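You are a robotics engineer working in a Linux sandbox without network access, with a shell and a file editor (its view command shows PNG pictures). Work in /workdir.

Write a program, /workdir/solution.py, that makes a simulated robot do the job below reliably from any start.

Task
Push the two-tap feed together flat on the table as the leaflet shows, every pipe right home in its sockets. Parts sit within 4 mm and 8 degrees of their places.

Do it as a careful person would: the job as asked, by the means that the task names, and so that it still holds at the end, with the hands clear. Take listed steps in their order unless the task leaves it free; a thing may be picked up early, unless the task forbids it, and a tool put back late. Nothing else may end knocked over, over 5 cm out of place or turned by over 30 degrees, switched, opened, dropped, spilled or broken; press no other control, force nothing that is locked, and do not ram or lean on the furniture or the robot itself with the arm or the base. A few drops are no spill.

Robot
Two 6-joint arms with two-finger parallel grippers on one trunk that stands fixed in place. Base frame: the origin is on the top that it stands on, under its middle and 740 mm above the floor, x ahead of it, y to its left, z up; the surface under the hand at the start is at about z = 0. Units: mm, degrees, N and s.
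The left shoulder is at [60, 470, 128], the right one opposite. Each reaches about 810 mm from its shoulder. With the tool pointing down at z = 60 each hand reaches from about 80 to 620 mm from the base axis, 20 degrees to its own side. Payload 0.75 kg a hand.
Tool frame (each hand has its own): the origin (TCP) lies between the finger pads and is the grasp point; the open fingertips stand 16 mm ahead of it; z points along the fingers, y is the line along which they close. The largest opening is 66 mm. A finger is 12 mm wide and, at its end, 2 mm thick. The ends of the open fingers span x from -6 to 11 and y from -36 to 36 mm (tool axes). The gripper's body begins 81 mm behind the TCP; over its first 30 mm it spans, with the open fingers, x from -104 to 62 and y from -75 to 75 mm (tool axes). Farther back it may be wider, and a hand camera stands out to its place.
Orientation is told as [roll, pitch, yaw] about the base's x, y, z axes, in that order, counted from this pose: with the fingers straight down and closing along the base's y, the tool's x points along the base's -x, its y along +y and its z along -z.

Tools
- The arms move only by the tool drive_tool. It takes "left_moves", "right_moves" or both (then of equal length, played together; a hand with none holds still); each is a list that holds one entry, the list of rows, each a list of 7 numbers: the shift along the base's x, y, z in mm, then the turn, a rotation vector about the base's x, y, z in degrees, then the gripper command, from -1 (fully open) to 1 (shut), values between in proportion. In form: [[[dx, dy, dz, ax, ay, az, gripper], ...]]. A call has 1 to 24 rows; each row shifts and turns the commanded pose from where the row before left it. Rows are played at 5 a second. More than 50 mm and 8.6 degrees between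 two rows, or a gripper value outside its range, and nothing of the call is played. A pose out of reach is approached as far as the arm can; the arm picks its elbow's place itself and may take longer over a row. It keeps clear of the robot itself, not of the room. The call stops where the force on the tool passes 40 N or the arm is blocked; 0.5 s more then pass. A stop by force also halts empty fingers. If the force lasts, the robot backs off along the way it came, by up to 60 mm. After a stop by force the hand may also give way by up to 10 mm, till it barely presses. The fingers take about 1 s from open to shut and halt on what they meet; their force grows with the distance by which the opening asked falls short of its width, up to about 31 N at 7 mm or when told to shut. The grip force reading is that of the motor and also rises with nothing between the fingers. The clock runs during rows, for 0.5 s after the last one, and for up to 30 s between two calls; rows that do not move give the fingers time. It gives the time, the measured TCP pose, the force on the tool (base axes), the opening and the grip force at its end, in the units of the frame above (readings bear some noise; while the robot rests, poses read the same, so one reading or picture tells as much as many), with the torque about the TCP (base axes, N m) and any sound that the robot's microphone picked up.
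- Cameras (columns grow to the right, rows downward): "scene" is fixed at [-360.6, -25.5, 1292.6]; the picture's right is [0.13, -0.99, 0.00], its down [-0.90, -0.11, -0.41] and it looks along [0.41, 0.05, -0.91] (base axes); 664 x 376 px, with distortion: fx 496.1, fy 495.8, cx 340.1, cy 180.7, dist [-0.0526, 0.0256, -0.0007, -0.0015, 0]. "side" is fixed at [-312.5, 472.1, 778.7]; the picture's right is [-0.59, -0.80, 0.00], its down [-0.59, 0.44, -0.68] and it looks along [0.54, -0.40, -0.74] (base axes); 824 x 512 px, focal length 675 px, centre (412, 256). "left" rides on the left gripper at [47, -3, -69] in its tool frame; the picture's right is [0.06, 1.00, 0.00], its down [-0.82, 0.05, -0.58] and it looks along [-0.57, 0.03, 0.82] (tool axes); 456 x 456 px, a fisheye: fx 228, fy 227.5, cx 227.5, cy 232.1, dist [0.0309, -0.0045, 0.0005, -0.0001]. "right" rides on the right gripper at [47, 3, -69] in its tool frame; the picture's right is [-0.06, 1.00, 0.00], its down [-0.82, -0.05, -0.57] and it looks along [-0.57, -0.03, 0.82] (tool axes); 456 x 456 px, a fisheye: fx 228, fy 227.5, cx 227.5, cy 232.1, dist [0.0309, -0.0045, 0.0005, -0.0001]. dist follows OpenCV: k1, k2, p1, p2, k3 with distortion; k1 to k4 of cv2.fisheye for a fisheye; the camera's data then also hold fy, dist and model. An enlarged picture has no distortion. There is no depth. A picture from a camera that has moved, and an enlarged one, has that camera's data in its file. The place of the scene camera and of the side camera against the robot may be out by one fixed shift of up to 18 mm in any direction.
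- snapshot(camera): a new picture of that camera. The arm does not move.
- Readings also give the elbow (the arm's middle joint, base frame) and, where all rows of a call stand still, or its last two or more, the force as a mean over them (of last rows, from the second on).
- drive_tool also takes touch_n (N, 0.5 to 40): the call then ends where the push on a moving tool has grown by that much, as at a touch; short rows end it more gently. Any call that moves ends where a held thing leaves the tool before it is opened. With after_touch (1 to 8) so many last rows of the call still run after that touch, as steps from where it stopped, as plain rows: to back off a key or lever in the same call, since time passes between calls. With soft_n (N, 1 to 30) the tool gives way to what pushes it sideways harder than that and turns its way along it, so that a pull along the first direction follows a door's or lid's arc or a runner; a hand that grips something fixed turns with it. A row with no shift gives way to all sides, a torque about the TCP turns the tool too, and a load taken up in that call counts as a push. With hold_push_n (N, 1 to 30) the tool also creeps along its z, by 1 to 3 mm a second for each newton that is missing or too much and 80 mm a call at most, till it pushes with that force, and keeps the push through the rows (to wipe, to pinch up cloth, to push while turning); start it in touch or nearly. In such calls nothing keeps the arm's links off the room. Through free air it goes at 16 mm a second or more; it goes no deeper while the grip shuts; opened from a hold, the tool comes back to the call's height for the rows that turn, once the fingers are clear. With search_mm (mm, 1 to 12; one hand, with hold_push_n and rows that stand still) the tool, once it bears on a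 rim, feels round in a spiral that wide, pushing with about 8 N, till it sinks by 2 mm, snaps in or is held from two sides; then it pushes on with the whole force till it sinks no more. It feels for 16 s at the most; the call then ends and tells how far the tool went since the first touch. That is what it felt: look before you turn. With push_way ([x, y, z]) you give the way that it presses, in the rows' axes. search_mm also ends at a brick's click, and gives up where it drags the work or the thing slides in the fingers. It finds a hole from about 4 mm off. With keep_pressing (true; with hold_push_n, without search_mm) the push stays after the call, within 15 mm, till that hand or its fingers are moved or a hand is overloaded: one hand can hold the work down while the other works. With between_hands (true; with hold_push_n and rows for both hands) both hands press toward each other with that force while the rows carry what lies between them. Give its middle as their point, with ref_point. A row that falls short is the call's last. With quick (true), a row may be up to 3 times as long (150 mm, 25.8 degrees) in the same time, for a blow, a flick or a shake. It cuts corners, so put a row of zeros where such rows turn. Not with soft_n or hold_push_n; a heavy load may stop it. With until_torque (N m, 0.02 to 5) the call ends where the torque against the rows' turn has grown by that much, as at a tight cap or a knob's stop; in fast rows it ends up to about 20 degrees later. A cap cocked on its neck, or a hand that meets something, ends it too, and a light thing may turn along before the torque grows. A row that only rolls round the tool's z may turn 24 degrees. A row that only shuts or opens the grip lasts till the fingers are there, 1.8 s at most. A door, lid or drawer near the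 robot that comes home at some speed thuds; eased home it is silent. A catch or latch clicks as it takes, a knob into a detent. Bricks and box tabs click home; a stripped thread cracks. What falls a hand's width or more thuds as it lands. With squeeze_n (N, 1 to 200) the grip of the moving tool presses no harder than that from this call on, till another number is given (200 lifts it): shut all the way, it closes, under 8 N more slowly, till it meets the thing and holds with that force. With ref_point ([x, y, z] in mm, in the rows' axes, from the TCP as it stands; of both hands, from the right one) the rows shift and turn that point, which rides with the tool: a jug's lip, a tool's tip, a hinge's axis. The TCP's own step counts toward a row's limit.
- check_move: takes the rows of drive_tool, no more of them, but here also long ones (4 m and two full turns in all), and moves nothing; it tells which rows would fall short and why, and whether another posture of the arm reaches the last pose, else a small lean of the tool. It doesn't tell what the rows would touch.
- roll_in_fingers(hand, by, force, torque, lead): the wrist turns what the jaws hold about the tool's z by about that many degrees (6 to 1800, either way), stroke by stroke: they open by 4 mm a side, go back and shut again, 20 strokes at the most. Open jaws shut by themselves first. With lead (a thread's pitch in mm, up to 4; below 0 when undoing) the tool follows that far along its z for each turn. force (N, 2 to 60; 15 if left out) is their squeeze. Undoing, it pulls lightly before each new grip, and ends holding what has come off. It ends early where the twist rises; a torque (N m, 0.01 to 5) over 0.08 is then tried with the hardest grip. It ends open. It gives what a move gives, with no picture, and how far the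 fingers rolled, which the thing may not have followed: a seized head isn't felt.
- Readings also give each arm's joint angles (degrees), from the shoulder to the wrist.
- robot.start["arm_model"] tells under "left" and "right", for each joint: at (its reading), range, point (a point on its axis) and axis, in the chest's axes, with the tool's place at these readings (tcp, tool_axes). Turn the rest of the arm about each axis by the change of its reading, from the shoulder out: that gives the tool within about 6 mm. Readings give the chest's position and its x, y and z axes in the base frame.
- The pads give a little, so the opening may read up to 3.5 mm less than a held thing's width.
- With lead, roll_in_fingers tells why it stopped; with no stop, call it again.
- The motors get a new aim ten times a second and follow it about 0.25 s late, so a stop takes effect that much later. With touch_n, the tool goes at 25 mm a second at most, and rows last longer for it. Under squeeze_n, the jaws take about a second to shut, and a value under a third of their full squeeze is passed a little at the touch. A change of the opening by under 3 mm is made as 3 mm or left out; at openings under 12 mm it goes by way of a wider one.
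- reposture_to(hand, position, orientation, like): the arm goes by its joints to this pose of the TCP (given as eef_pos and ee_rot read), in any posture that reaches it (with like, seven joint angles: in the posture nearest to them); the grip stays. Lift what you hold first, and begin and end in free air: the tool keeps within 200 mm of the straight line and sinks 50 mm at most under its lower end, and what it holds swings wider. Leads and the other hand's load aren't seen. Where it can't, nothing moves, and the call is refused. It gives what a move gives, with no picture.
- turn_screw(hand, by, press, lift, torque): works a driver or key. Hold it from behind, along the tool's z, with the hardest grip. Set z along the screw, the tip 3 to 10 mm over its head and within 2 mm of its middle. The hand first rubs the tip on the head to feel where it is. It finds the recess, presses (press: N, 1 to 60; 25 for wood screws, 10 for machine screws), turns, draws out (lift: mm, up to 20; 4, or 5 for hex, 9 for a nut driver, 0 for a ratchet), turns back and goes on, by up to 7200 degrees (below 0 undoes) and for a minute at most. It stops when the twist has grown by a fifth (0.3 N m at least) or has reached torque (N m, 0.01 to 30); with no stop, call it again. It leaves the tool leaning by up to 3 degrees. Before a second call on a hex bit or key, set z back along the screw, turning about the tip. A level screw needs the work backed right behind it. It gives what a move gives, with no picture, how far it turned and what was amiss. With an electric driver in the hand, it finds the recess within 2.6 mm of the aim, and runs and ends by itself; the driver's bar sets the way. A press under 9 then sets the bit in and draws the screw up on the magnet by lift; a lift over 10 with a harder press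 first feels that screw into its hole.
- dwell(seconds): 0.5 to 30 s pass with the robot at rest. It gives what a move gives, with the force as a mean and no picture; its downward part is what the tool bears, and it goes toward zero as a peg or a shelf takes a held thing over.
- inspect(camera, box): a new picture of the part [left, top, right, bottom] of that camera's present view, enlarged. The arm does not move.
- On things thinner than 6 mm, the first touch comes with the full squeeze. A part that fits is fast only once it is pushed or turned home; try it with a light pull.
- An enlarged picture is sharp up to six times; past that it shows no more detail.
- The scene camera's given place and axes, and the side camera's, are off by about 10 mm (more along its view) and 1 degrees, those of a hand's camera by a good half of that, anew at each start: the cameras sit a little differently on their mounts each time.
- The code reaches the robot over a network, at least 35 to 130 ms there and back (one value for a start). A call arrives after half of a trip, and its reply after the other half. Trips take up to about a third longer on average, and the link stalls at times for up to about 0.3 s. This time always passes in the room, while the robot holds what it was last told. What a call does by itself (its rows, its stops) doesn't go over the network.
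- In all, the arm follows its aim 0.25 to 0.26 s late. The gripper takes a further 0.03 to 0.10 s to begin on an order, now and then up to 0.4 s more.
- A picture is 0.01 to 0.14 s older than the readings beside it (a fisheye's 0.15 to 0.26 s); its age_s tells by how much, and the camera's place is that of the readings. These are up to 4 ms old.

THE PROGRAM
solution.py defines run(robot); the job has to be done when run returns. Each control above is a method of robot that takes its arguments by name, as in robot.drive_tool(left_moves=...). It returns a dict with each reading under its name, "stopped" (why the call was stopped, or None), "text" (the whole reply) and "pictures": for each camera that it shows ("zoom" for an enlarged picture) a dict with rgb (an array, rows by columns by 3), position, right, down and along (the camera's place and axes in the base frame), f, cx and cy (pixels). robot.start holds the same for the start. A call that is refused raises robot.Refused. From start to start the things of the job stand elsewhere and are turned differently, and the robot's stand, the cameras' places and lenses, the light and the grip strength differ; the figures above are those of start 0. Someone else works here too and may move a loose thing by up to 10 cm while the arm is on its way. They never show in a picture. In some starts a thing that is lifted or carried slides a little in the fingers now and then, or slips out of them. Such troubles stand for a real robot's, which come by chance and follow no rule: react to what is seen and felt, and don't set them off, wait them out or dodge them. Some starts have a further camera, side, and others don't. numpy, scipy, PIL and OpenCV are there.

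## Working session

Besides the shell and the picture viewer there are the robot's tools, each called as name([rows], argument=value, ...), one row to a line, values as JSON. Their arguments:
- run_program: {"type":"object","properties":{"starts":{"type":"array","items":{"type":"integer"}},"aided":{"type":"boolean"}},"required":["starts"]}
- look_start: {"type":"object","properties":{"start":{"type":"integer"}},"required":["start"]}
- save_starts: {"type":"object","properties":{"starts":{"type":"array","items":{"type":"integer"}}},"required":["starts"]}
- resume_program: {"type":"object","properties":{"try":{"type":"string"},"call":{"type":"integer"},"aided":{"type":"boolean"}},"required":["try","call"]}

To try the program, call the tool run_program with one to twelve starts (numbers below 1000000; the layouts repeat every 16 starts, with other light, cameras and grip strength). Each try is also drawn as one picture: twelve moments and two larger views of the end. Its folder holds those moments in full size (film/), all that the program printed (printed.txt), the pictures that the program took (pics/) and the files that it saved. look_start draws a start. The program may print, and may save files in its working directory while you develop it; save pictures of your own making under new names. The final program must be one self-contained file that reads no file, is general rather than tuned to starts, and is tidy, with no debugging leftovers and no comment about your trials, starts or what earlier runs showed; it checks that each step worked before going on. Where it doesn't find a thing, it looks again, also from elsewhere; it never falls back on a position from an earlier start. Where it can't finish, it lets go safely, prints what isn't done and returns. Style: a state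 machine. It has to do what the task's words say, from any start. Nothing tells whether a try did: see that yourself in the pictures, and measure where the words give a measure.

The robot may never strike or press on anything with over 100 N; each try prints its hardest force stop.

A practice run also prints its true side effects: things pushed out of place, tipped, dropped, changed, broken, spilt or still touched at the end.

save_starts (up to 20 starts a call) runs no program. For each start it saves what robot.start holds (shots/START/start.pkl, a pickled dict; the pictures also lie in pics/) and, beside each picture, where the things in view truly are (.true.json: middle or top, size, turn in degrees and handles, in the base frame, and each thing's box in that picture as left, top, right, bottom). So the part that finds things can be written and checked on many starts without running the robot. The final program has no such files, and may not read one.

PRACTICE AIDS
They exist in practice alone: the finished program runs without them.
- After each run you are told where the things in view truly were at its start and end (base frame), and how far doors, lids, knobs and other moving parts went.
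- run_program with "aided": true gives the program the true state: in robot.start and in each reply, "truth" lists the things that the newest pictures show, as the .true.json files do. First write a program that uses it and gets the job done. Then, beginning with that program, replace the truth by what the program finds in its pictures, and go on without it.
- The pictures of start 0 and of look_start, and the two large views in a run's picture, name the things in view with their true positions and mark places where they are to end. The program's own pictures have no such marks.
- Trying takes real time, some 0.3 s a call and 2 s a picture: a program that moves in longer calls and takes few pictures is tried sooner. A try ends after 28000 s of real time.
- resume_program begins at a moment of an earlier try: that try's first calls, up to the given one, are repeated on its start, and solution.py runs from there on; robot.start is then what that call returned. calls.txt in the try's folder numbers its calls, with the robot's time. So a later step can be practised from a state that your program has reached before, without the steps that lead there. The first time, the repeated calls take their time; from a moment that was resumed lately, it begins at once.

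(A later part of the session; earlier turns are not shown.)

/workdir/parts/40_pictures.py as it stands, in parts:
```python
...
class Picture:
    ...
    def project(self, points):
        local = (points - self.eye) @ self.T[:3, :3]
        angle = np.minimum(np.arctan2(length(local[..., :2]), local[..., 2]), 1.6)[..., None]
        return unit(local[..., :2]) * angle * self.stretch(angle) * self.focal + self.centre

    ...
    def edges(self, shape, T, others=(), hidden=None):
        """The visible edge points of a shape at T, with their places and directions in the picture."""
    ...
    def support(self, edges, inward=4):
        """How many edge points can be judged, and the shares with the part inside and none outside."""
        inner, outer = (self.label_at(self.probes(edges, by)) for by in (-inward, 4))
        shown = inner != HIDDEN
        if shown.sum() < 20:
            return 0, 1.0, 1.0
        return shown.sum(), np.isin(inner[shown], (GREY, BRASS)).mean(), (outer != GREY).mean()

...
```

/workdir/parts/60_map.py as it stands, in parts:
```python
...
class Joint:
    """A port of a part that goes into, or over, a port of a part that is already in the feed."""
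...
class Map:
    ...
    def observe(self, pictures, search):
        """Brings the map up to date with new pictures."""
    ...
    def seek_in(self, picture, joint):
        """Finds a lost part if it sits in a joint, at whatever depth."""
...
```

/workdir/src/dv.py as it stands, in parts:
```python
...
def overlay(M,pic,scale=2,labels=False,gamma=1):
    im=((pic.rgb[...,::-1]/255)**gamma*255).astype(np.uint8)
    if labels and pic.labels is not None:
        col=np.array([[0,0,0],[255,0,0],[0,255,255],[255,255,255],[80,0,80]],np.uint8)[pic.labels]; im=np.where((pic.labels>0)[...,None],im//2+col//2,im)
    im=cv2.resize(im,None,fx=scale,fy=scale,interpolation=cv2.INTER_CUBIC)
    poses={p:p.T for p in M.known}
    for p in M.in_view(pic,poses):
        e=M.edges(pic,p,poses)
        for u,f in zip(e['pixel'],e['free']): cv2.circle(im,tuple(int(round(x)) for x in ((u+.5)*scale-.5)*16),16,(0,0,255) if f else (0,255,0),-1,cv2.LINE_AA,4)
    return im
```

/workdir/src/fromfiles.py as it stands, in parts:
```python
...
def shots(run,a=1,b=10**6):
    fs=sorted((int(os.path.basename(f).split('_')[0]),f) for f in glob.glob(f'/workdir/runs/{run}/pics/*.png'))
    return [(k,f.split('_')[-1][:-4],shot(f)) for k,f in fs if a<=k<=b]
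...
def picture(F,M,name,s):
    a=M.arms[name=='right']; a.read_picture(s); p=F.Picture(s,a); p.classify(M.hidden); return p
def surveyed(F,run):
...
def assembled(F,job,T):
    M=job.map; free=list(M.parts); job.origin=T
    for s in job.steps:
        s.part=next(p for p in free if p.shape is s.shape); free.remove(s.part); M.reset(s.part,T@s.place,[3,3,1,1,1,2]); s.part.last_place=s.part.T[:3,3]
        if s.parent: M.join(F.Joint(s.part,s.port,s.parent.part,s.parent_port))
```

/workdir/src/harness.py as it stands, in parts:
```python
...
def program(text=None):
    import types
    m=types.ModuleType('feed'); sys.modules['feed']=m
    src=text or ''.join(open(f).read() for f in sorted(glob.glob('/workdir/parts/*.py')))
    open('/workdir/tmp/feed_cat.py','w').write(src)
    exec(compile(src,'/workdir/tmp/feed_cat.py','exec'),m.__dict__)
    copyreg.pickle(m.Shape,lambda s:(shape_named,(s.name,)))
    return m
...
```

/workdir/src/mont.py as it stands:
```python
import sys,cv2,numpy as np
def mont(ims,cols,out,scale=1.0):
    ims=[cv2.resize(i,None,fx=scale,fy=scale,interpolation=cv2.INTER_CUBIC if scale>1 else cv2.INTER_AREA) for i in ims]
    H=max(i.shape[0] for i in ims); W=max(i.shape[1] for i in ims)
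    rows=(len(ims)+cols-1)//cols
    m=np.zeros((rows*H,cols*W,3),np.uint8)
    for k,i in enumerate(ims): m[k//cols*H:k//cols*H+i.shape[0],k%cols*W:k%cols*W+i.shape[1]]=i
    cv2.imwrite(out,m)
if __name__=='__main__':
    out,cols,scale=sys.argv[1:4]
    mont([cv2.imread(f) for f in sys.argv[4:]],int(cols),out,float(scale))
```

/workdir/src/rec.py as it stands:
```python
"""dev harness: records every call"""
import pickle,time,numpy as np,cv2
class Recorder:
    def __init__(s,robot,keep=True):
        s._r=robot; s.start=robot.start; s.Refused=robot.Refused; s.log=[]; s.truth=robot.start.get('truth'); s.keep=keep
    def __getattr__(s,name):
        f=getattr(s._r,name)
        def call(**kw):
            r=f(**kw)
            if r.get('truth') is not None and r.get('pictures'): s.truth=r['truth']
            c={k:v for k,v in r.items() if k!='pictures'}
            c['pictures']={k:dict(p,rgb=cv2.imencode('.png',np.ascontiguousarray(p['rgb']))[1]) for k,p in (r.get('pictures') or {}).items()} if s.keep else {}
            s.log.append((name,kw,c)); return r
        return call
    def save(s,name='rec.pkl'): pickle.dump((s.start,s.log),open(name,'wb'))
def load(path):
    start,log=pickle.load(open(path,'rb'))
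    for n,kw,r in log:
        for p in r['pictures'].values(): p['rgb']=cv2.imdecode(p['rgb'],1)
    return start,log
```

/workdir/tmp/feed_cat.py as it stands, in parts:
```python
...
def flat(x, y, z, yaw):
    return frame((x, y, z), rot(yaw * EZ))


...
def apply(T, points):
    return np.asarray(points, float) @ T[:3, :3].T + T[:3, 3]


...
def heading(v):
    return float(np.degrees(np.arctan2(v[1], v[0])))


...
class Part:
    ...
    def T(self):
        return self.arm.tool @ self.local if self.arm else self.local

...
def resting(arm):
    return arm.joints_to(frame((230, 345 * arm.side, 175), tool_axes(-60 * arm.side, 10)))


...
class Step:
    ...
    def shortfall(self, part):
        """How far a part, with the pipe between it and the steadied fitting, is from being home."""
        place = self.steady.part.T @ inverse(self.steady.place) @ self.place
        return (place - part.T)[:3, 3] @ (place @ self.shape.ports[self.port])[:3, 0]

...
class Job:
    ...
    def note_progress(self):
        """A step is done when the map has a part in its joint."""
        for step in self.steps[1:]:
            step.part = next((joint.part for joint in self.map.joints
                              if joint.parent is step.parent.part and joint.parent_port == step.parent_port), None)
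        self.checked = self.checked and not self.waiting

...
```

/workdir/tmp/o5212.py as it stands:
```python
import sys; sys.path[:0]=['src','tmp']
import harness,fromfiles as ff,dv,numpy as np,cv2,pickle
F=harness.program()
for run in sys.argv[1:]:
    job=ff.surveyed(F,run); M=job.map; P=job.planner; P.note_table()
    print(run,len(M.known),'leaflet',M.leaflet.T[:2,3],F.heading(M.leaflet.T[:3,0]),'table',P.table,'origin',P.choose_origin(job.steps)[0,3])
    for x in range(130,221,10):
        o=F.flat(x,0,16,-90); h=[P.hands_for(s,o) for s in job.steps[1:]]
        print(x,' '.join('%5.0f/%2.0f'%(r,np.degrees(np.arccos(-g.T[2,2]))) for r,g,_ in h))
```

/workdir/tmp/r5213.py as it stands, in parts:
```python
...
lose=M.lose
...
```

View /workdir/tmp/lab.png

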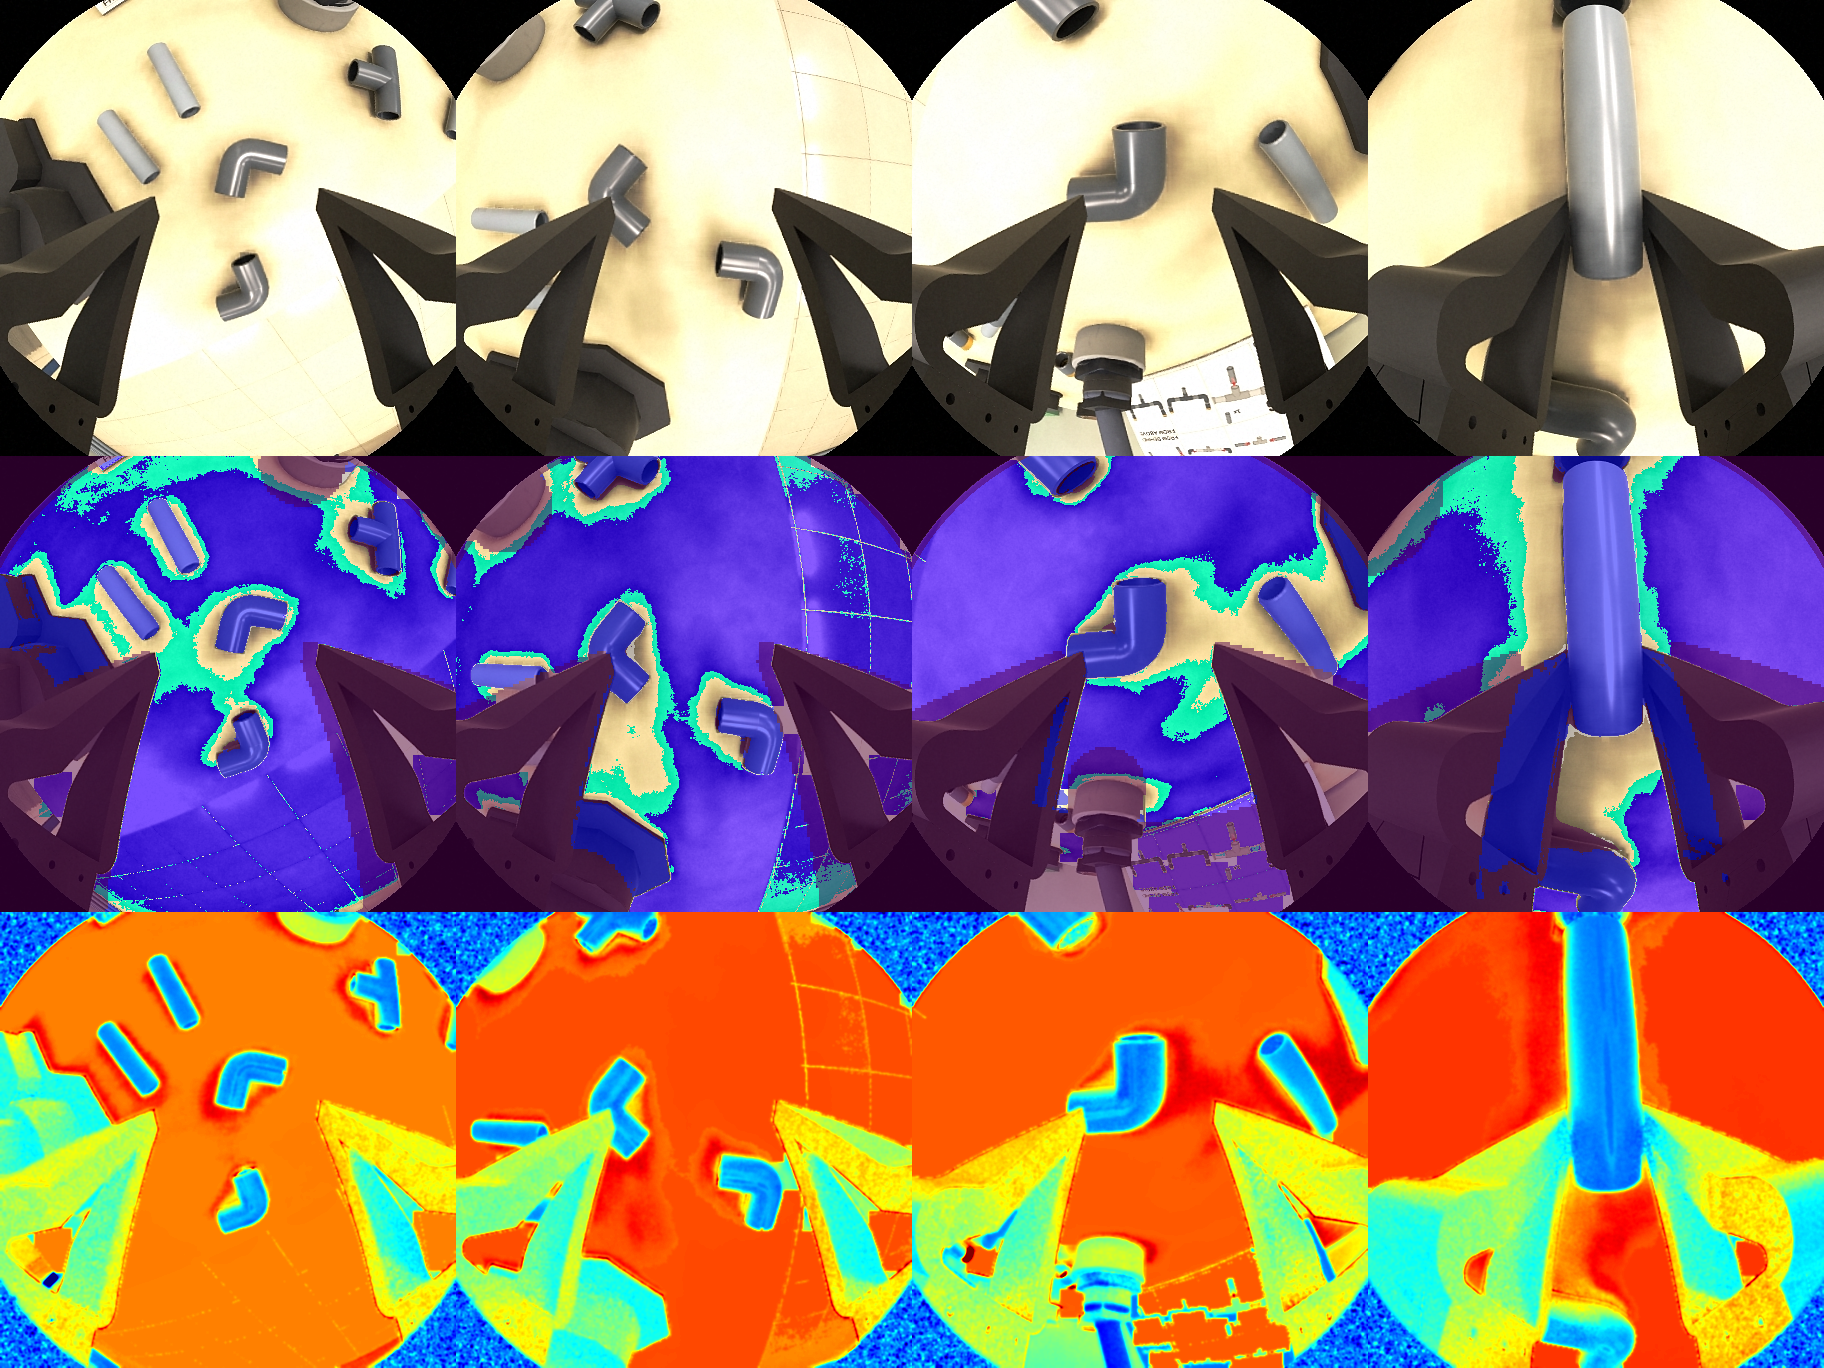

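```bash
cd /workdir; sed -i 's/im=((pic.rgb\[...,::-1\]\/255)\*\*gamma/im=((pic.rgb[...,::-1].clip(0,255)\/255)**gamma/' src/dv.py
export OMP_NUM_THREADS=1
cat > tmp/r5213b.py <<'EOF'
import sys,traceback; sys.path[:0]=['src','tmp']
import harness,fromfiles as ff,dv,numpy as np,cv2,pickle,copy
F=harness.program(); run='039_start5213'
job=ff.surveyed(F,run); M=job.map
ff.assembled(F,job,F.flat(192.5,2.7,16,-89)); job.rig.robot=None
def pic(M,n,s):
    o=M.arms[n=='left']; o.joints=F.resting(o); p=ff.picture(F,M,n,s); M.observe([p],F.SEARCH); return p
for k,n,s in ff.shots(run,714,722): pic(M,n,s)
blob=pickle.dumps(job)
for i in (-1,-2,-3):
    out=[]
    for k,n,s in ff.shots(run,738,791):
        job=pickle.loads(blob); M=job.map; st=job.steps[i]; part=st.part; M.lose(part); job.note_progress(); p=pic(M,n,s)
        if part.local is None: M.seek_in(p,F.Joint(part,st.port,st.parent.part,st.parent_port))
        job.note_progress(); out.append('%d:%s'%(k,'%.1f'%st.shortfall(part) if st.part else '-' if part.local is None else 'LOOSE'))
    print(st.name,*out)
# no false finds at open joints
job=ff.surveyed(F,run)
EOF
(python tmp/r5213.py | tail -4; python tmp/r5213b.py) &
(python - <<'EOF'
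import sys; sys.path[:0]=['src','tmp']
import harness,fromfiles as ff,dv,numpy as np
F=harness.program()
for run in ('039_start5208','039_start5212','039_start5213'):
    job=ff.surveyed(F,run); M=job.map; print(run,len(M.known),M.leaflet.T[:2,3],F.heading(M.leaflet.T[:3,0]))
    if run.endswith('8'):
        for k,n,s in ff.shots(run,67,140):
            p=ff.picture(F,M,n,s); M.observe([p],F.SEARCH); print('%d%s:%d/%.2f'%(k,n[0],len(M.known),sum(q.seen for q in M.parts)/max(1,sum(q.seen/q.agreement for q in M.parts if q.seen))),end=' ')
        print([(p.shape.name,p.T[:2,3].round()) for p in M.known])
EOF
); wait
```

```text
725 left support (np.int64(49), np.float64(0.673469387755102), np.float64(1.0)) 49 inview True dist 193 h 157 depth 27.3
729 left support (np.int64(20), np.float64(0.05), np.float64(1.0)) 22 inview True dist 137 h 103 depth 27.3
731 left support (np.int64(20), np.float64(0.1), np.float64(1.0)) 21 inview True dist 135 h 103 depth 27.9
733 left support (np.int64(20), np.float64(0.1), np.float64(1.0)) 21 inview True dist 136 h 103 depth 27.8
039_start5208 9 [-184.  -32.] 173.0
70l:8/0.78 77r:8/0.87 80r:8/0.92 84l:8/0.77 86l:8/0.91 89l:8/0.79 92r:8/0.81 96l:9/0.90 101l:10/0.78 104l:10/0.86 109r:10/0.80 113l:10/0.77 116l:10/0.83 118l:10/0.86 120l:10/0.83 122l:10/0.87 126r:10/0.82 128r:10/0.83 130r:10/0.84 134l:10/0.83 136l:10/0.81 139r:10/0.79 [('tee', array([141.,  -3.])), ('long pipe', array([   9., -218.])), ('long pipe', array([  42., -305.])), ('elbow', array([ 124., -208.])), ('elbow', array([ 269., -277.])), ('short pipe', array([ 17., 326.])), ('short pipe', array([229., 102.])), ('short pipe', array([-85., 119.])), ('socket', array([149., 144.])), ('socket', array([ 12., 116.]))]
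039_start5212 9 [392. -40.] -2.0
039_start5213 9 [ 436. -132.] -3.000000000000031
branch pipe 738:1.2 740:1.5 743:0.7 745:0.4 747:0.4 749:- 752:0.0 754:0.0 757:-0.0 761:0.5 763:- 765:- 767:- 769:-0.0 773:-0.0 775:1.2 778:0.3 780:- 782:- 785:-0.3 787:- 789:1.3 791:-0.0
right socket 738:- 740:- 743:- 745:- 747:1.5 749:- 752:- 754:- 757:- 761:- 763:- 765:- 767:- 769:- 773:- 775:- 778:- 780:- 782:- 785:- 787:- 789:- 791:-
left socket 738:- 740:- 743:- 745:- 747:- 749:- 752:- 754:- 757:- 761:- 763:- 765:- 767:- 769:- 773:- 775:- 778:- 780:- 782:- 785:- 787:- 789:- 791:-
```

```bash
cd /workdir; export OMP_NUM_THREADS=1; (timeout 550 python tmp/mock.py q 0 0 1 2 3 4 5 6 7 2>&1 | cut -c1-200) & (timeout 550 python tmp/mock.py q 0 8 9 10 11 12 13 14 15 2>&1 | cut -c1-200); wait; python tmp/o5212.py 039_start5212
```

```text
0 X0 150 carries 5 j2max 55 6s ['The feed is together.']
1 X0 180 carries 8 j2max 54 5s ['The feed is together.']
2 X0 150 carries 9 j2max 55 6s ['The feed is together.']
3 X0 150 carries 8 j2max 54 6s ['The feed is together.']
4 X0 190 carries 7 j2max 52 5s ['The feed is together.']
5 X0 210 carries 8 j2max 57 4s ['The feed is together.']
6 X0 130 carries 7 j2max 49 8s ['The feed is together.']
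7 X0 150 carries 7 j2max 54 5s ['The feed is together.']
8 X0 170 carries 10 j2max 54 9s ['The feed is together.']
9 X0 150 carries 9 j2max 53 6s ['The feed is together.']
10 X0 150 carries 12 j2max 54 7s ['The feed is together.']
11 X0 150 carries 8 j2max 54 6s ['The feed is together.']
12 X0 150 carries 5 j2max 54 6s ['The feed is together.']
13 X0 150 carries 7 j2max 54 6s ['The feed is together.']
14 X0 140 carries 6 j2max 54 5s ['The feed is together.']
15 X0 150 carries 9 j2max 53 7s ['The feed is together.']
039_start5212 9 leaflet [392. -40.] -2.0 table (np.float64(0.0), np.float64(392.0)) origin 160.0
130    11/25    15/25    11/25    15/25    -1/25     5/25    -1/25     5/25     7/25
140    15/25    15/25    15/25    15/25    -1/25     6/25    -1/25     8/25    -1/17
150    15/25    15/25    15/25    15/25     1/25     6/25     1/25    11/25    -1/17
160    15/25    15/25    15/25    15/25     5/25     6/25     5/25    14/25    -1/17
170    15/25    15/25    15/25    15/25     6/25     6/25     8/25    15/25    -9/17
180    15/25    15/25    15/25    15/25     6/25     6/25    11/25    15/25   -10/10
190    15/25    15/25    15/25    15/25     6/25     6/25    13/25    15/25   -13/10
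200    15/25    15/25    15/25    15/25     6/25     6/25    15/25    15/25   -22/10
210    15/25    15/25    15/25    15/25     6/25     6/25    15/25    15/25   -31/10
220    15/25    15/25    15/25    15/25     6/25     6/25    15/25    15/25   -36/25
```

```bash
cd /workdir; export OMP_NUM_THREADS=1; cat > tmp/r5213c.py <<'EOF'
import sys,traceback; sys.path[:0]=['src','tmp']
import harness,fromfiles as ff,dv,numpy as np,cv2,pickle,copy
F=harness.program(); run='039_start5213'
job=ff.surveyed(F,run); M=job.map
ff.assembled(F,job,F.flat(192.5,2.7,16,-89)); job.rig.robot=None
def pic(M,n,s):
    o=M.arms[n=='left']; o.joints=F.resting(o); p=ff.picture(F,M,n,s); M.observe([p],F.SEARCH); return p
for k,n,s in ff.shots(run,714,722): pic(M,n,s)
for k,n,s in ff.shots(run,747,794):
    p=pic(M,n,s); poses={q:q.T for q in M.known}; out=[]
    for st in job.steps[-3:-1]:
        c,i,o=p.support(M.edges(p,st.part,poses)); out.append('%d %.2f %.2f seen %d/%.2f'%(c,i,o,st.part.seen,st.part.agreement))
    print(k,*out,sep=' | ')
ims=[]
for run,ks in (('039_start5208',(84,101,126)),('039_start5212',(81,643,651))):
    job=ff.surveyed(F,run); M=job.map; L=M.leaflet
    for k in ks:
        _,n,s=ff.shots(run,k,k)[0]; p=ff.picture(F,M,n,s); im=s['rgb'][...,::-1].copy()
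        P=[(0,y,0) for y in range(-210,211,10)]+[(z*np.tan(L.LEAN),y,z) for y in(-210,210) for z in range(0,268,10)]
        for u in p.project(F.apply(L.T,P)): cv2.circle(im,(int(u[0]),int(u[1])),2,(0,0,255),-1)
        ims.append(im)
cv2.imwrite('tmp/lab.png',np.vstack([np.hstack(ims[:3]),np.hstack(ims[3:])]))
EOF
python tmp/r5213c.py
```

```text
747 | 0 1.00 1.00 seen 0/0.00 | 44 0.84 1.00 seen 51/0.80
749 | 61 0.92 1.00 seen 62/0.71 | 0 1.00 1.00 seen 6/0.12
752 | 0 1.00 1.00 seen 0/0.00 | 38 0.82 1.00 seen 62/0.79
754 | 0 1.00 1.00 seen 0/0.00 | 0 1.00 1.00 seen 0/0.00
757 | 0 1.00 1.00 seen 0/0.00 | 0 1.00 1.00 seen 0/0.00
761 | 45 0.96 1.00 seen 66/0.76 | 21 1.00 1.00 seen 45/0.85
763 | 0 1.00 1.00 seen 0/0.00 | 0 1.00 1.00 seen 0/0.00
765 | 42 0.98 0.93 seen 33/0.39 | 57 0.74 1.00 seen 75/0.86
767 | 0 1.00 1.00 seen 0/0.00 | 0 1.00 1.00 seen 0/0.00
769 | 62 0.87 1.00 seen 78/0.90 | 0 1.00 1.00 seen 22/0.92
773 | 0 1.00 1.00 seen 0/0.00 | 58 0.76 1.00 seen 82/0.82
775 | 0 1.00 1.00 seen 0/0.00 | 32 0.91 1.00 seen 58/0.74
778 | 50 0.86 1.00 seen 68/0.78 | 0 1.00 1.00 seen 0/0.00
780 | 0 1.00 1.00 seen 12/0.80 | 20 0.95 1.00 seen 13/0.62
782 | 0 1.00 1.00 seen 20/0.80 | 0 1.00 1.00 seen 0/0.00
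785 | 62 0.90 1.00 seen 55/0.72 | 0 1.00 1.00 seen 0/0.00
787 | 62 0.85 1.00 seen 91/0.93 | 0 1.00 1.00 seen 0/0.00
789 | 0 1.00 1.00 seen 0/0.00 | 0 1.00 1.00 seen 42/0.88
791 | 62 0.89 1.00 seen 84/0.97 | 0 1.00 1.00 seen 0/0.00
794 | 0 1.00 1.00 seen 0/0.00 | 61 0.92 1.00 seen 65/0.75
```

View /workdir/tmp/lab.png

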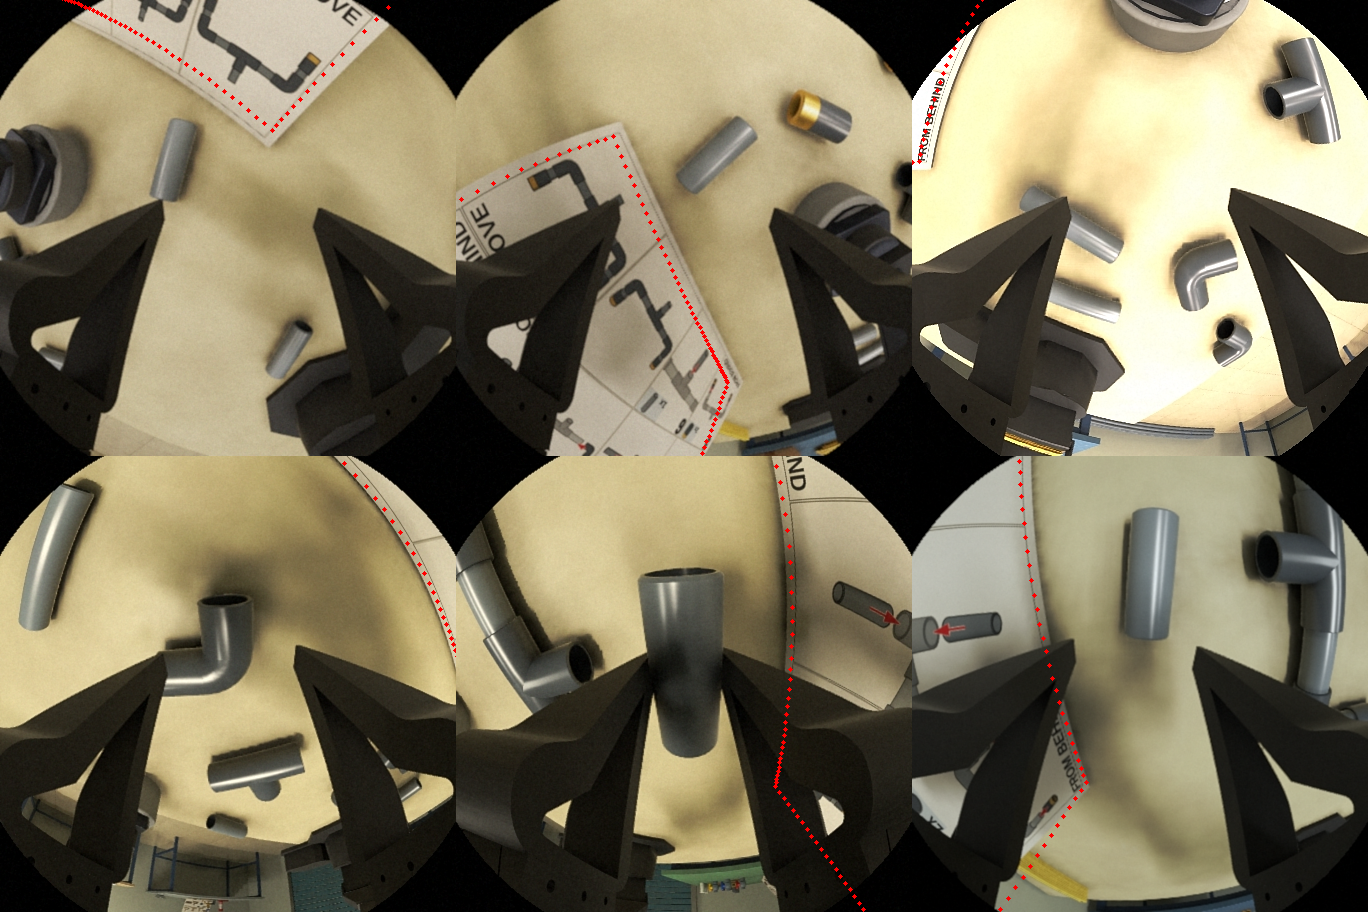

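```bash
cd /workdir; export OMP_NUM_THREADS=1; cat > tmp/r5213b.py <<'EOF'
import sys,traceback; sys.path[:0]=['src','tmp']
import harness,fromfiles as ff,dv,numpy as np,cv2,pickle,copy
F=harness.program(); run='039_start5213'
job=ff.surveyed(F,run); M=job.map
ff.assembled(F,job,F.flat(192.5,2.7,16,-89)); job.rig.robot=None; job.pics=None
def pic(M,n,s):
    o=M.arms[n=='left']; o.joints=F.resting(o); p=ff.picture(F,M,n,s); M.observe([p],F.SEARCH); return p
for k,n,s in ff.shots(run,714,722): pic(M,n,s)
blob=pickle.dumps(job)
for i,ks in ((-2,(747,752,765,773,794)),(-3,(749,761,769,778,785,787,791))):
    out=[]
    for k in ks:
        _,n,s=ff.shots(run,k,k)[0]
        job=pickle.loads(blob); M=job.map; st=job.steps[i]; part=st.part; M.lose(part); job.note_progress(); p=pic(M,n,s); job.note_progress()
        par=st.parent; t='pipe %.0f'%par.shortfall(par.part) if par.part else 'pipe lost'
        if part.local is None and par.part: M.seek_in(p,F.Joint(part,st.port,par.part,st.parent_port))
        job.note_progress(); out.append('%d:%s %s |'%(k,t,'%.1f'%st.shortfall(part) if st.part else '-' if part.local is None else 'LOOSE'))
    print(st.name,*out)
EOF
python tmp/r5213b.py
```

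```text
right socket 747:pipe 0 1.5 | 752:pipe 13 - | 765:pipe 11 - | 773:pipe 13 - | 794:pipe 6 - |
left socket 749:pipe 13 - | 761:pipe 14 - | 769:pipe 11 - | 778:pipe 15 - | 785:pipe 14 - | 787:pipe 15 - | 791:pipe 6 - |
```

```bash
cd /workdir && ls && wc -l parts/*.py && cat solution.py | head -30
```

```text
parts
pics
runs
shots
solution.py
src
start0
tmp
    8 parts/00_head.py
   78 parts/10_geometry.py
   54 parts/20_kinematics.py
  109 parts/30_shapes.py
  345 parts/40_pictures.py
   83 parts/50_arm.py
  373 parts/60_map.py
  244 parts/70_planning.py
  148 parts/80_rig.py
  474 parts/90_job.py
 1916 total
import sys; sys.path.insert(0,'/workdir/src')
import harness
def run(robot): harness.run(robot,verbose=2)
```

```bash
cd /workdir && cat parts/00_head.py parts/10_geometry.py parts/20_kinematics.py parts/30_shapes.py
```

```text
"""Pushes the two-tap feed together flat on the table, in the order of the leaflet.

The hand cameras keep a map of the ten parts, and of how far the hands truly are from where they are read.
The tee is laid between the arms. For each further part one hand steadies the feed while the other lines the
part up under both cameras and pushes it home; loose parts are moved out of the way, or handed across by way
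of the table, as needed. At the end the whole feed is measured, and what is off its place is nudged.
The state machine is the class Job.
"""
import copy
import itertools

import cv2
import numpy as np
from scipy.ndimage import gaussian_filter1d

# ---------------------------------------------------------------- geometry (mm, degrees)

EX, EY, EZ = np.eye(3)
NO_BALLS = np.zeros((0, 4))


def rot(vector):
    return cv2.Rodrigues(np.radians(np.asarray(vector, float)))[0]


def rotvec(R):
    return np.degrees(cv2.Rodrigues(np.ascontiguousarray(R))[0].ravel())


def frame(position=(0, 0, 0), R=np.eye(3)):
    T = np.eye(4)
    T[:3, :3], T[:3, 3] = R, position
    return T


def flat(x, y, z, yaw):
    return frame((x, y, z), rot(yaw * EZ))


def inverse(T):
    return frame(-T[:3, :3].T @ T[:3, 3], T[:3, :3].T)


def apply(T, points):
    return np.asarray(points, float) @ T[:3, :3].T + T[:3, 3]


def shifted(T, by):
    return frame(T[:3, 3] + by, T[:3, :3])


def stepped(T, step):
    """T after a shift and a turn about its own origin, both along the base's axes."""
    return frame(T[:3, 3] + step[:3], rot(step[3:]) @ T[:3, :3])


def difference(A, B):
    """The step that takes frame B to frame A."""
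    return np.r_[A[:3, 3] - B[:3, 3], rotvec(A[:3, :3] @ B[:3, :3].T)]


def length(v):
    return np.sqrt(np.sum(np.square(v), axis=-1))


def unit(v):
    return v / np.maximum(length(v), 1e-9)[..., None]


def heading(v):
    return float(np.degrees(np.arctan2(v[1], v[0])))


def toward(angle):
    return rot(angle * EZ)[:, 0]


def gaps(balls, others):
    """Surface distances between two sets of balls, each row x, y, z, radius."""
    return length(balls[:, None, :3] - others[:, :3]) - balls[:, 3:] - others[:, 3]


def placed(T, balls):
    return np.c_[apply(T, balls[:, :3]), balls[:, 3]]


# ---------------------------------------------------------------- kinematics and the robot's bulk

UPPER_ARM, FOREARM, HAND = np.array([59.55, 0, 300]), 300.0, 200.0
FLANGE_TO_TOOL = np.array([[0, 0, 1.0], [0, 1, 0], [-1, 0, 0]])
JOINT_RANGE = np.array([[-170, 170], [-95, 56], [12, 165], [-120, 120], [9, 120], [-169, 169]])
FULL_OPENING, PAD_X = 66.0, 3.5
FINGER_BALLS = np.array([[PAD_X, *ball] for ball in
                         [(1, 11, 5), (2, 3, 7), (3, -8, 10), (5, -22, 14), (8, -40, 19), (14, -60, 24)]])
PALM_BALLS = np.array([[x, y, -93, 17] for x in (-9, 9) for y in (-62, -40, -14, 14, 40, 62)]
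                      + [[53, 0, -76, 13], [36, 0, -92, 13], [-45, 0, -115, 20], [-82, 0, -104, 30],
                         [0, 0, -130, 34], [0, 0, -165, 34], [0, 0, -200, 40]], float)


def shoulder(side):
    return np.array([60, 470 * side, 128.0])


def tool_axes(facing, lean):
    """The camera's side of the hand looks toward `facing`; the fingers point that way by `lean`."""
    return rot(facing * EZ) @ rot(-lean * EY) @ np.diag([1.0, -1, -1])


def forward(side, q):
    """The tool's frame and the elbow at the joint angles q."""
    waist = rot(-side * q[0] * EZ)
    elbow = shoulder(side) + waist @ rot(q[1] * EY) @ UPPER_ARM
    forearm = waist @ rot((q[1] + q[2] - 90) * EY)
    flange = forearm @ rot(-side * q[3] * EX) @ rot(q[4] * EY) @ rot(-side * q[5] * EX)
    return frame(elbow + FOREARM * forearm[:, 0] + HAND * flange[:, 0], flange @ FLANGE_TO_TOOL), elbow


def joints_for(side, T):
    """Joint angles that put the tool at T, or as near to it as the arm stretches."""
    wrist = T[:3, 3] - HAND * T[:3, 2] - shoulder(side)
    out, span, upper = length(wrist[:2]), length(wrist), length(UPPER_ARM)
    cosine = np.clip((upper ** 2 + span ** 2 - FOREARM ** 2) / (2 * upper * span), -1, 1)
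    rise = np.arctan2(wrist[2], out) + np.arccos(cosine)
    second = 90 - np.degrees(rise + np.arctan2(UPPER_ARM[0], UPPER_ARM[2]))
    pitch = -heading((out - upper * np.cos(rise), wrist[2] - upper * np.sin(rise)))
    M = (rot(heading(wrist) * EZ) @ rot(pitch * EY)).T @ T[:3, :3] @ FLANGE_TO_TOOL.T
    return np.array([-side * heading(wrist), second, pitch - second + 90,
                     -side * heading((-M[2, 0], M[1, 0])),
                     np.degrees(np.arccos(np.clip(M[0, 0], -1, 1))),
                     -side * heading((M[0, 2], M[0, 1]))])


def arm_balls(T, elbow, opening):
    """Balls that cover fingers, hand and forearm, in that order."""
    finger = FINGER_BALLS + [0, opening / 2, 0, 0]
    hand = placed(T, np.vstack([finger, finger * [1, -1, 1, 1], PALM_BALLS]))
    forearm = np.linspace(hand[-1, :3], elbow, 7)[1:]
    return np.vstack([hand, np.c_[forearm, np.full(6, 45.0)]])


# ---------------------------------------------------------------- the parts and the leaflet's plan

PIPE_RADIUS, FITTING_RADIUS, BORE_RADIUS = 13.0, 16.0, 13.3
TABLE, GREY, BRASS, PAPER, HIDDEN = range(5)


class Shape:
    """A kind of part, made of level tubes. A port is the frame of an open end, x pointing out."""

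    def __init__(self, name, radius):
        self.name, self.radius, self.is_pipe = name, radius, radius == PIPE_RADIUS
        self.ports, self.depths, self.tubes = [], [], np.zeros((0, 8))
        self.sides, self.rims = np.zeros((0, 8)), np.zeros((0, 14))
        self.balls = NO_BALLS

    @property
    def reach(self):
        """The distance from the origin to the first port."""
        return length(self.ports[0][:3, 3])

    def tube(self, start, end, colour=GREY, thinner=0.0, overlap=0.0):
        span, radius = length(end - start), self.radius - thinner
        axis, count = (end - start) / span, max(1, round(span / 2.5))
        along = np.linspace(start, end, 2 * count + 1)[1::2]
        self.tubes = np.vstack([self.tubes, [*(start - overlap * axis), *(end + overlap * axis), radius, colour]])
        self.sides = np.vstack([self.sides, np.c_[along, np.tile([*axis, radius, colour], (count, 1))]])
        inside = np.linspace(start, end, 2 + int(span / 10))
        self.balls = np.vstack([self.balls, np.c_[inside, np.full(len(inside), radius)]])
        return self

    def rim(self, port, back, radius, slopes, colour=GREY, crease=False):
        """A round edge between two faces whose normals lean outward by `slopes`."""
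        turn = np.radians(np.arange(5, 360, 10))[:, None]
        axis, out = port[:3, 0], np.cos(turn) * port[:3, 1] + np.sin(turn) * EZ
        normals = [np.cos(slope) * out + np.sin(slope) * axis for slope in np.radians(slopes)]
        rows = np.c_[port[:3, 3] - back * axis + radius * out, np.cross(axis, out), np.hstack(normals),
                     np.tile([colour, crease], (len(out), 1))]
        self.rims = np.vstack([self.rims, rows])
        return self

    def end(self, port, chamfer, colour=GREY, thinner=0.0):
        self.rim(port, chamfer, self.radius - thinner, (0, 45), colour)
        return self.rim(port, 0, self.radius - thinner - chamfer, (45, 90), colour)

    def opening(self, distance, angle, depth=0.0):
        port = flat(*distance * toward(angle), angle)
        self.ports.append(port)
        self.depths.append(depth)
        if self.is_pipe:
            return self.end(port, 1.2)
        return self.end(port, 0.6).rim(port, 0, BORE_RADIUS, (90, 90), crease=True)

    def outline(self, eye):
        """Points, tangents, outward normals, colours and crease flags of the edges seen from `eye`."""
        axis, radius = self.sides[:, 3:6], self.sides[:, 6:7]
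        sight = eye - self.sides[:, :3]
        sight -= axis * np.sum(sight * axis, 1, keepdims=True)
        cosine = np.minimum(radius / np.maximum(length(sight), 1e-6)[:, None], 1)
        across = np.sqrt(1 - cosine ** 2) * np.cross(axis, unit(sight))
        normals = np.vstack([cosine * unit(sight) + across, cosine * unit(sight) - across])
        sides = np.vstack([self.sides, self.sides])
        sight = unit(eye - self.rims[:, :3])
        first, second = np.sum(sight * self.rims[:, 6:9], 1), np.sum(sight * self.rims[:, 9:12], 1)
        rims = self.rims[np.where(self.rims[:, 13] > 0, first > 0.2, first * second < 0)]
        outward = unit(np.cross(rims[:, 3:6], eye - rims[:, :3]))
        outward *= np.sign(np.sum(outward * (rims[:, 6:9] + rims[:, 9:12]), 1, keepdims=True))
        return (np.vstack([sides[:, :3] + sides[:, 6:7] * normals, rims[:, :3]]),
                np.vstack([sides[:, 3:6], rims[:, 3:6]]), np.vstack([normals, outward]),
                np.r_[sides[:, 7], rims[:, 12]], np.r_[np.zeros(len(sides)), rims[:, 13]] > 0)

    def hits(self, T, eye, rays, swell=0.0):
        """How far each ray from `eye` runs before it meets each tube of this shape placed at T."""
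        start, end = self.tubes[:, :3], self.tubes[:, 3:6]
        axis, offset, rays = unit(end - start), apply(inverse(T), eye) - start, rays @ T[:3, :3]
        along, slope = np.sum(offset * axis, 1), rays @ axis.T + 1e-12
        a, b = np.maximum(1 - slope ** 2, 1e-9), rays @ offset.T - slope * along
        square = b * b - a * (length(offset) ** 2 - along ** 2 - (self.tubes[:, 6] + swell) ** 2)
        root = np.sqrt(np.maximum(square, 0))
        caps = (-swell - along) / slope, (length(end - start) + swell - along) / slope
        enter = np.maximum((-b - root) / a, np.minimum(*caps))
        leave = np.minimum((-b + root) / a, np.maximum(*caps))
        return np.where((square > 0) & (enter < leave) & (leave > 0), enter, np.inf)

    def hit(self, T, eye, rays, swell=0.0):
        return self.hits(T, eye, rays, swell).min(1)


def pipe_shape(name, span):
    body = (span / 2 - 1.2) * EX
    return Shape(name, PIPE_RADIUS).tube(-body, body).opening(span / 2, 0).opening(span / 2, 180)


def elbow_shape(bend=16.5):
    shape = Shape("elbow", FITTING_RADIUS).tube(bend * EX, 46.4 * EX).tube(bend * EY, 46.4 * EY)
    arc = [bend * (EX + EY + toward(angle)) for angle in np.linspace(180, 270, 9)]
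    for start, end in zip(arc, arc[1:]):
        shape.tube(start, end, overlap=1.6)
    return shape.opening(47, 0, 29).opening(47, 90, 29)


LONG_PIPE, SHORT_PIPE, ELBOW = pipe_shape("long pipe", 100), pipe_shape("short pipe", 70), elbow_shape()
TEE = (Shape("tee", FITTING_RADIUS).tube(-45.4 * EX, 45.4 * EX).tube(0 * EY, 46.4 * EY)
       .opening(46, 0, 28).opening(46, 180, 28).opening(47, 90, 27.7))
SOCKET = (Shape("socket", FITTING_RADIUS).tube(-23.4 * EX, 9 * EX).tube(9 * EX, 23 * EX, BRASS, 0.3)
          .opening(24, 180, 22.8).end(frame(24 * EX), 1.0, BRASS, 0.3)
          .rim(frame(9 * EX), 0, FITTING_RADIUS, (0, 0), crease=True))
KIT = {TEE: 1, LONG_PIPE: 2, ELBOW: 2, SHORT_PIPE: 3, SOCKET: 2}
```

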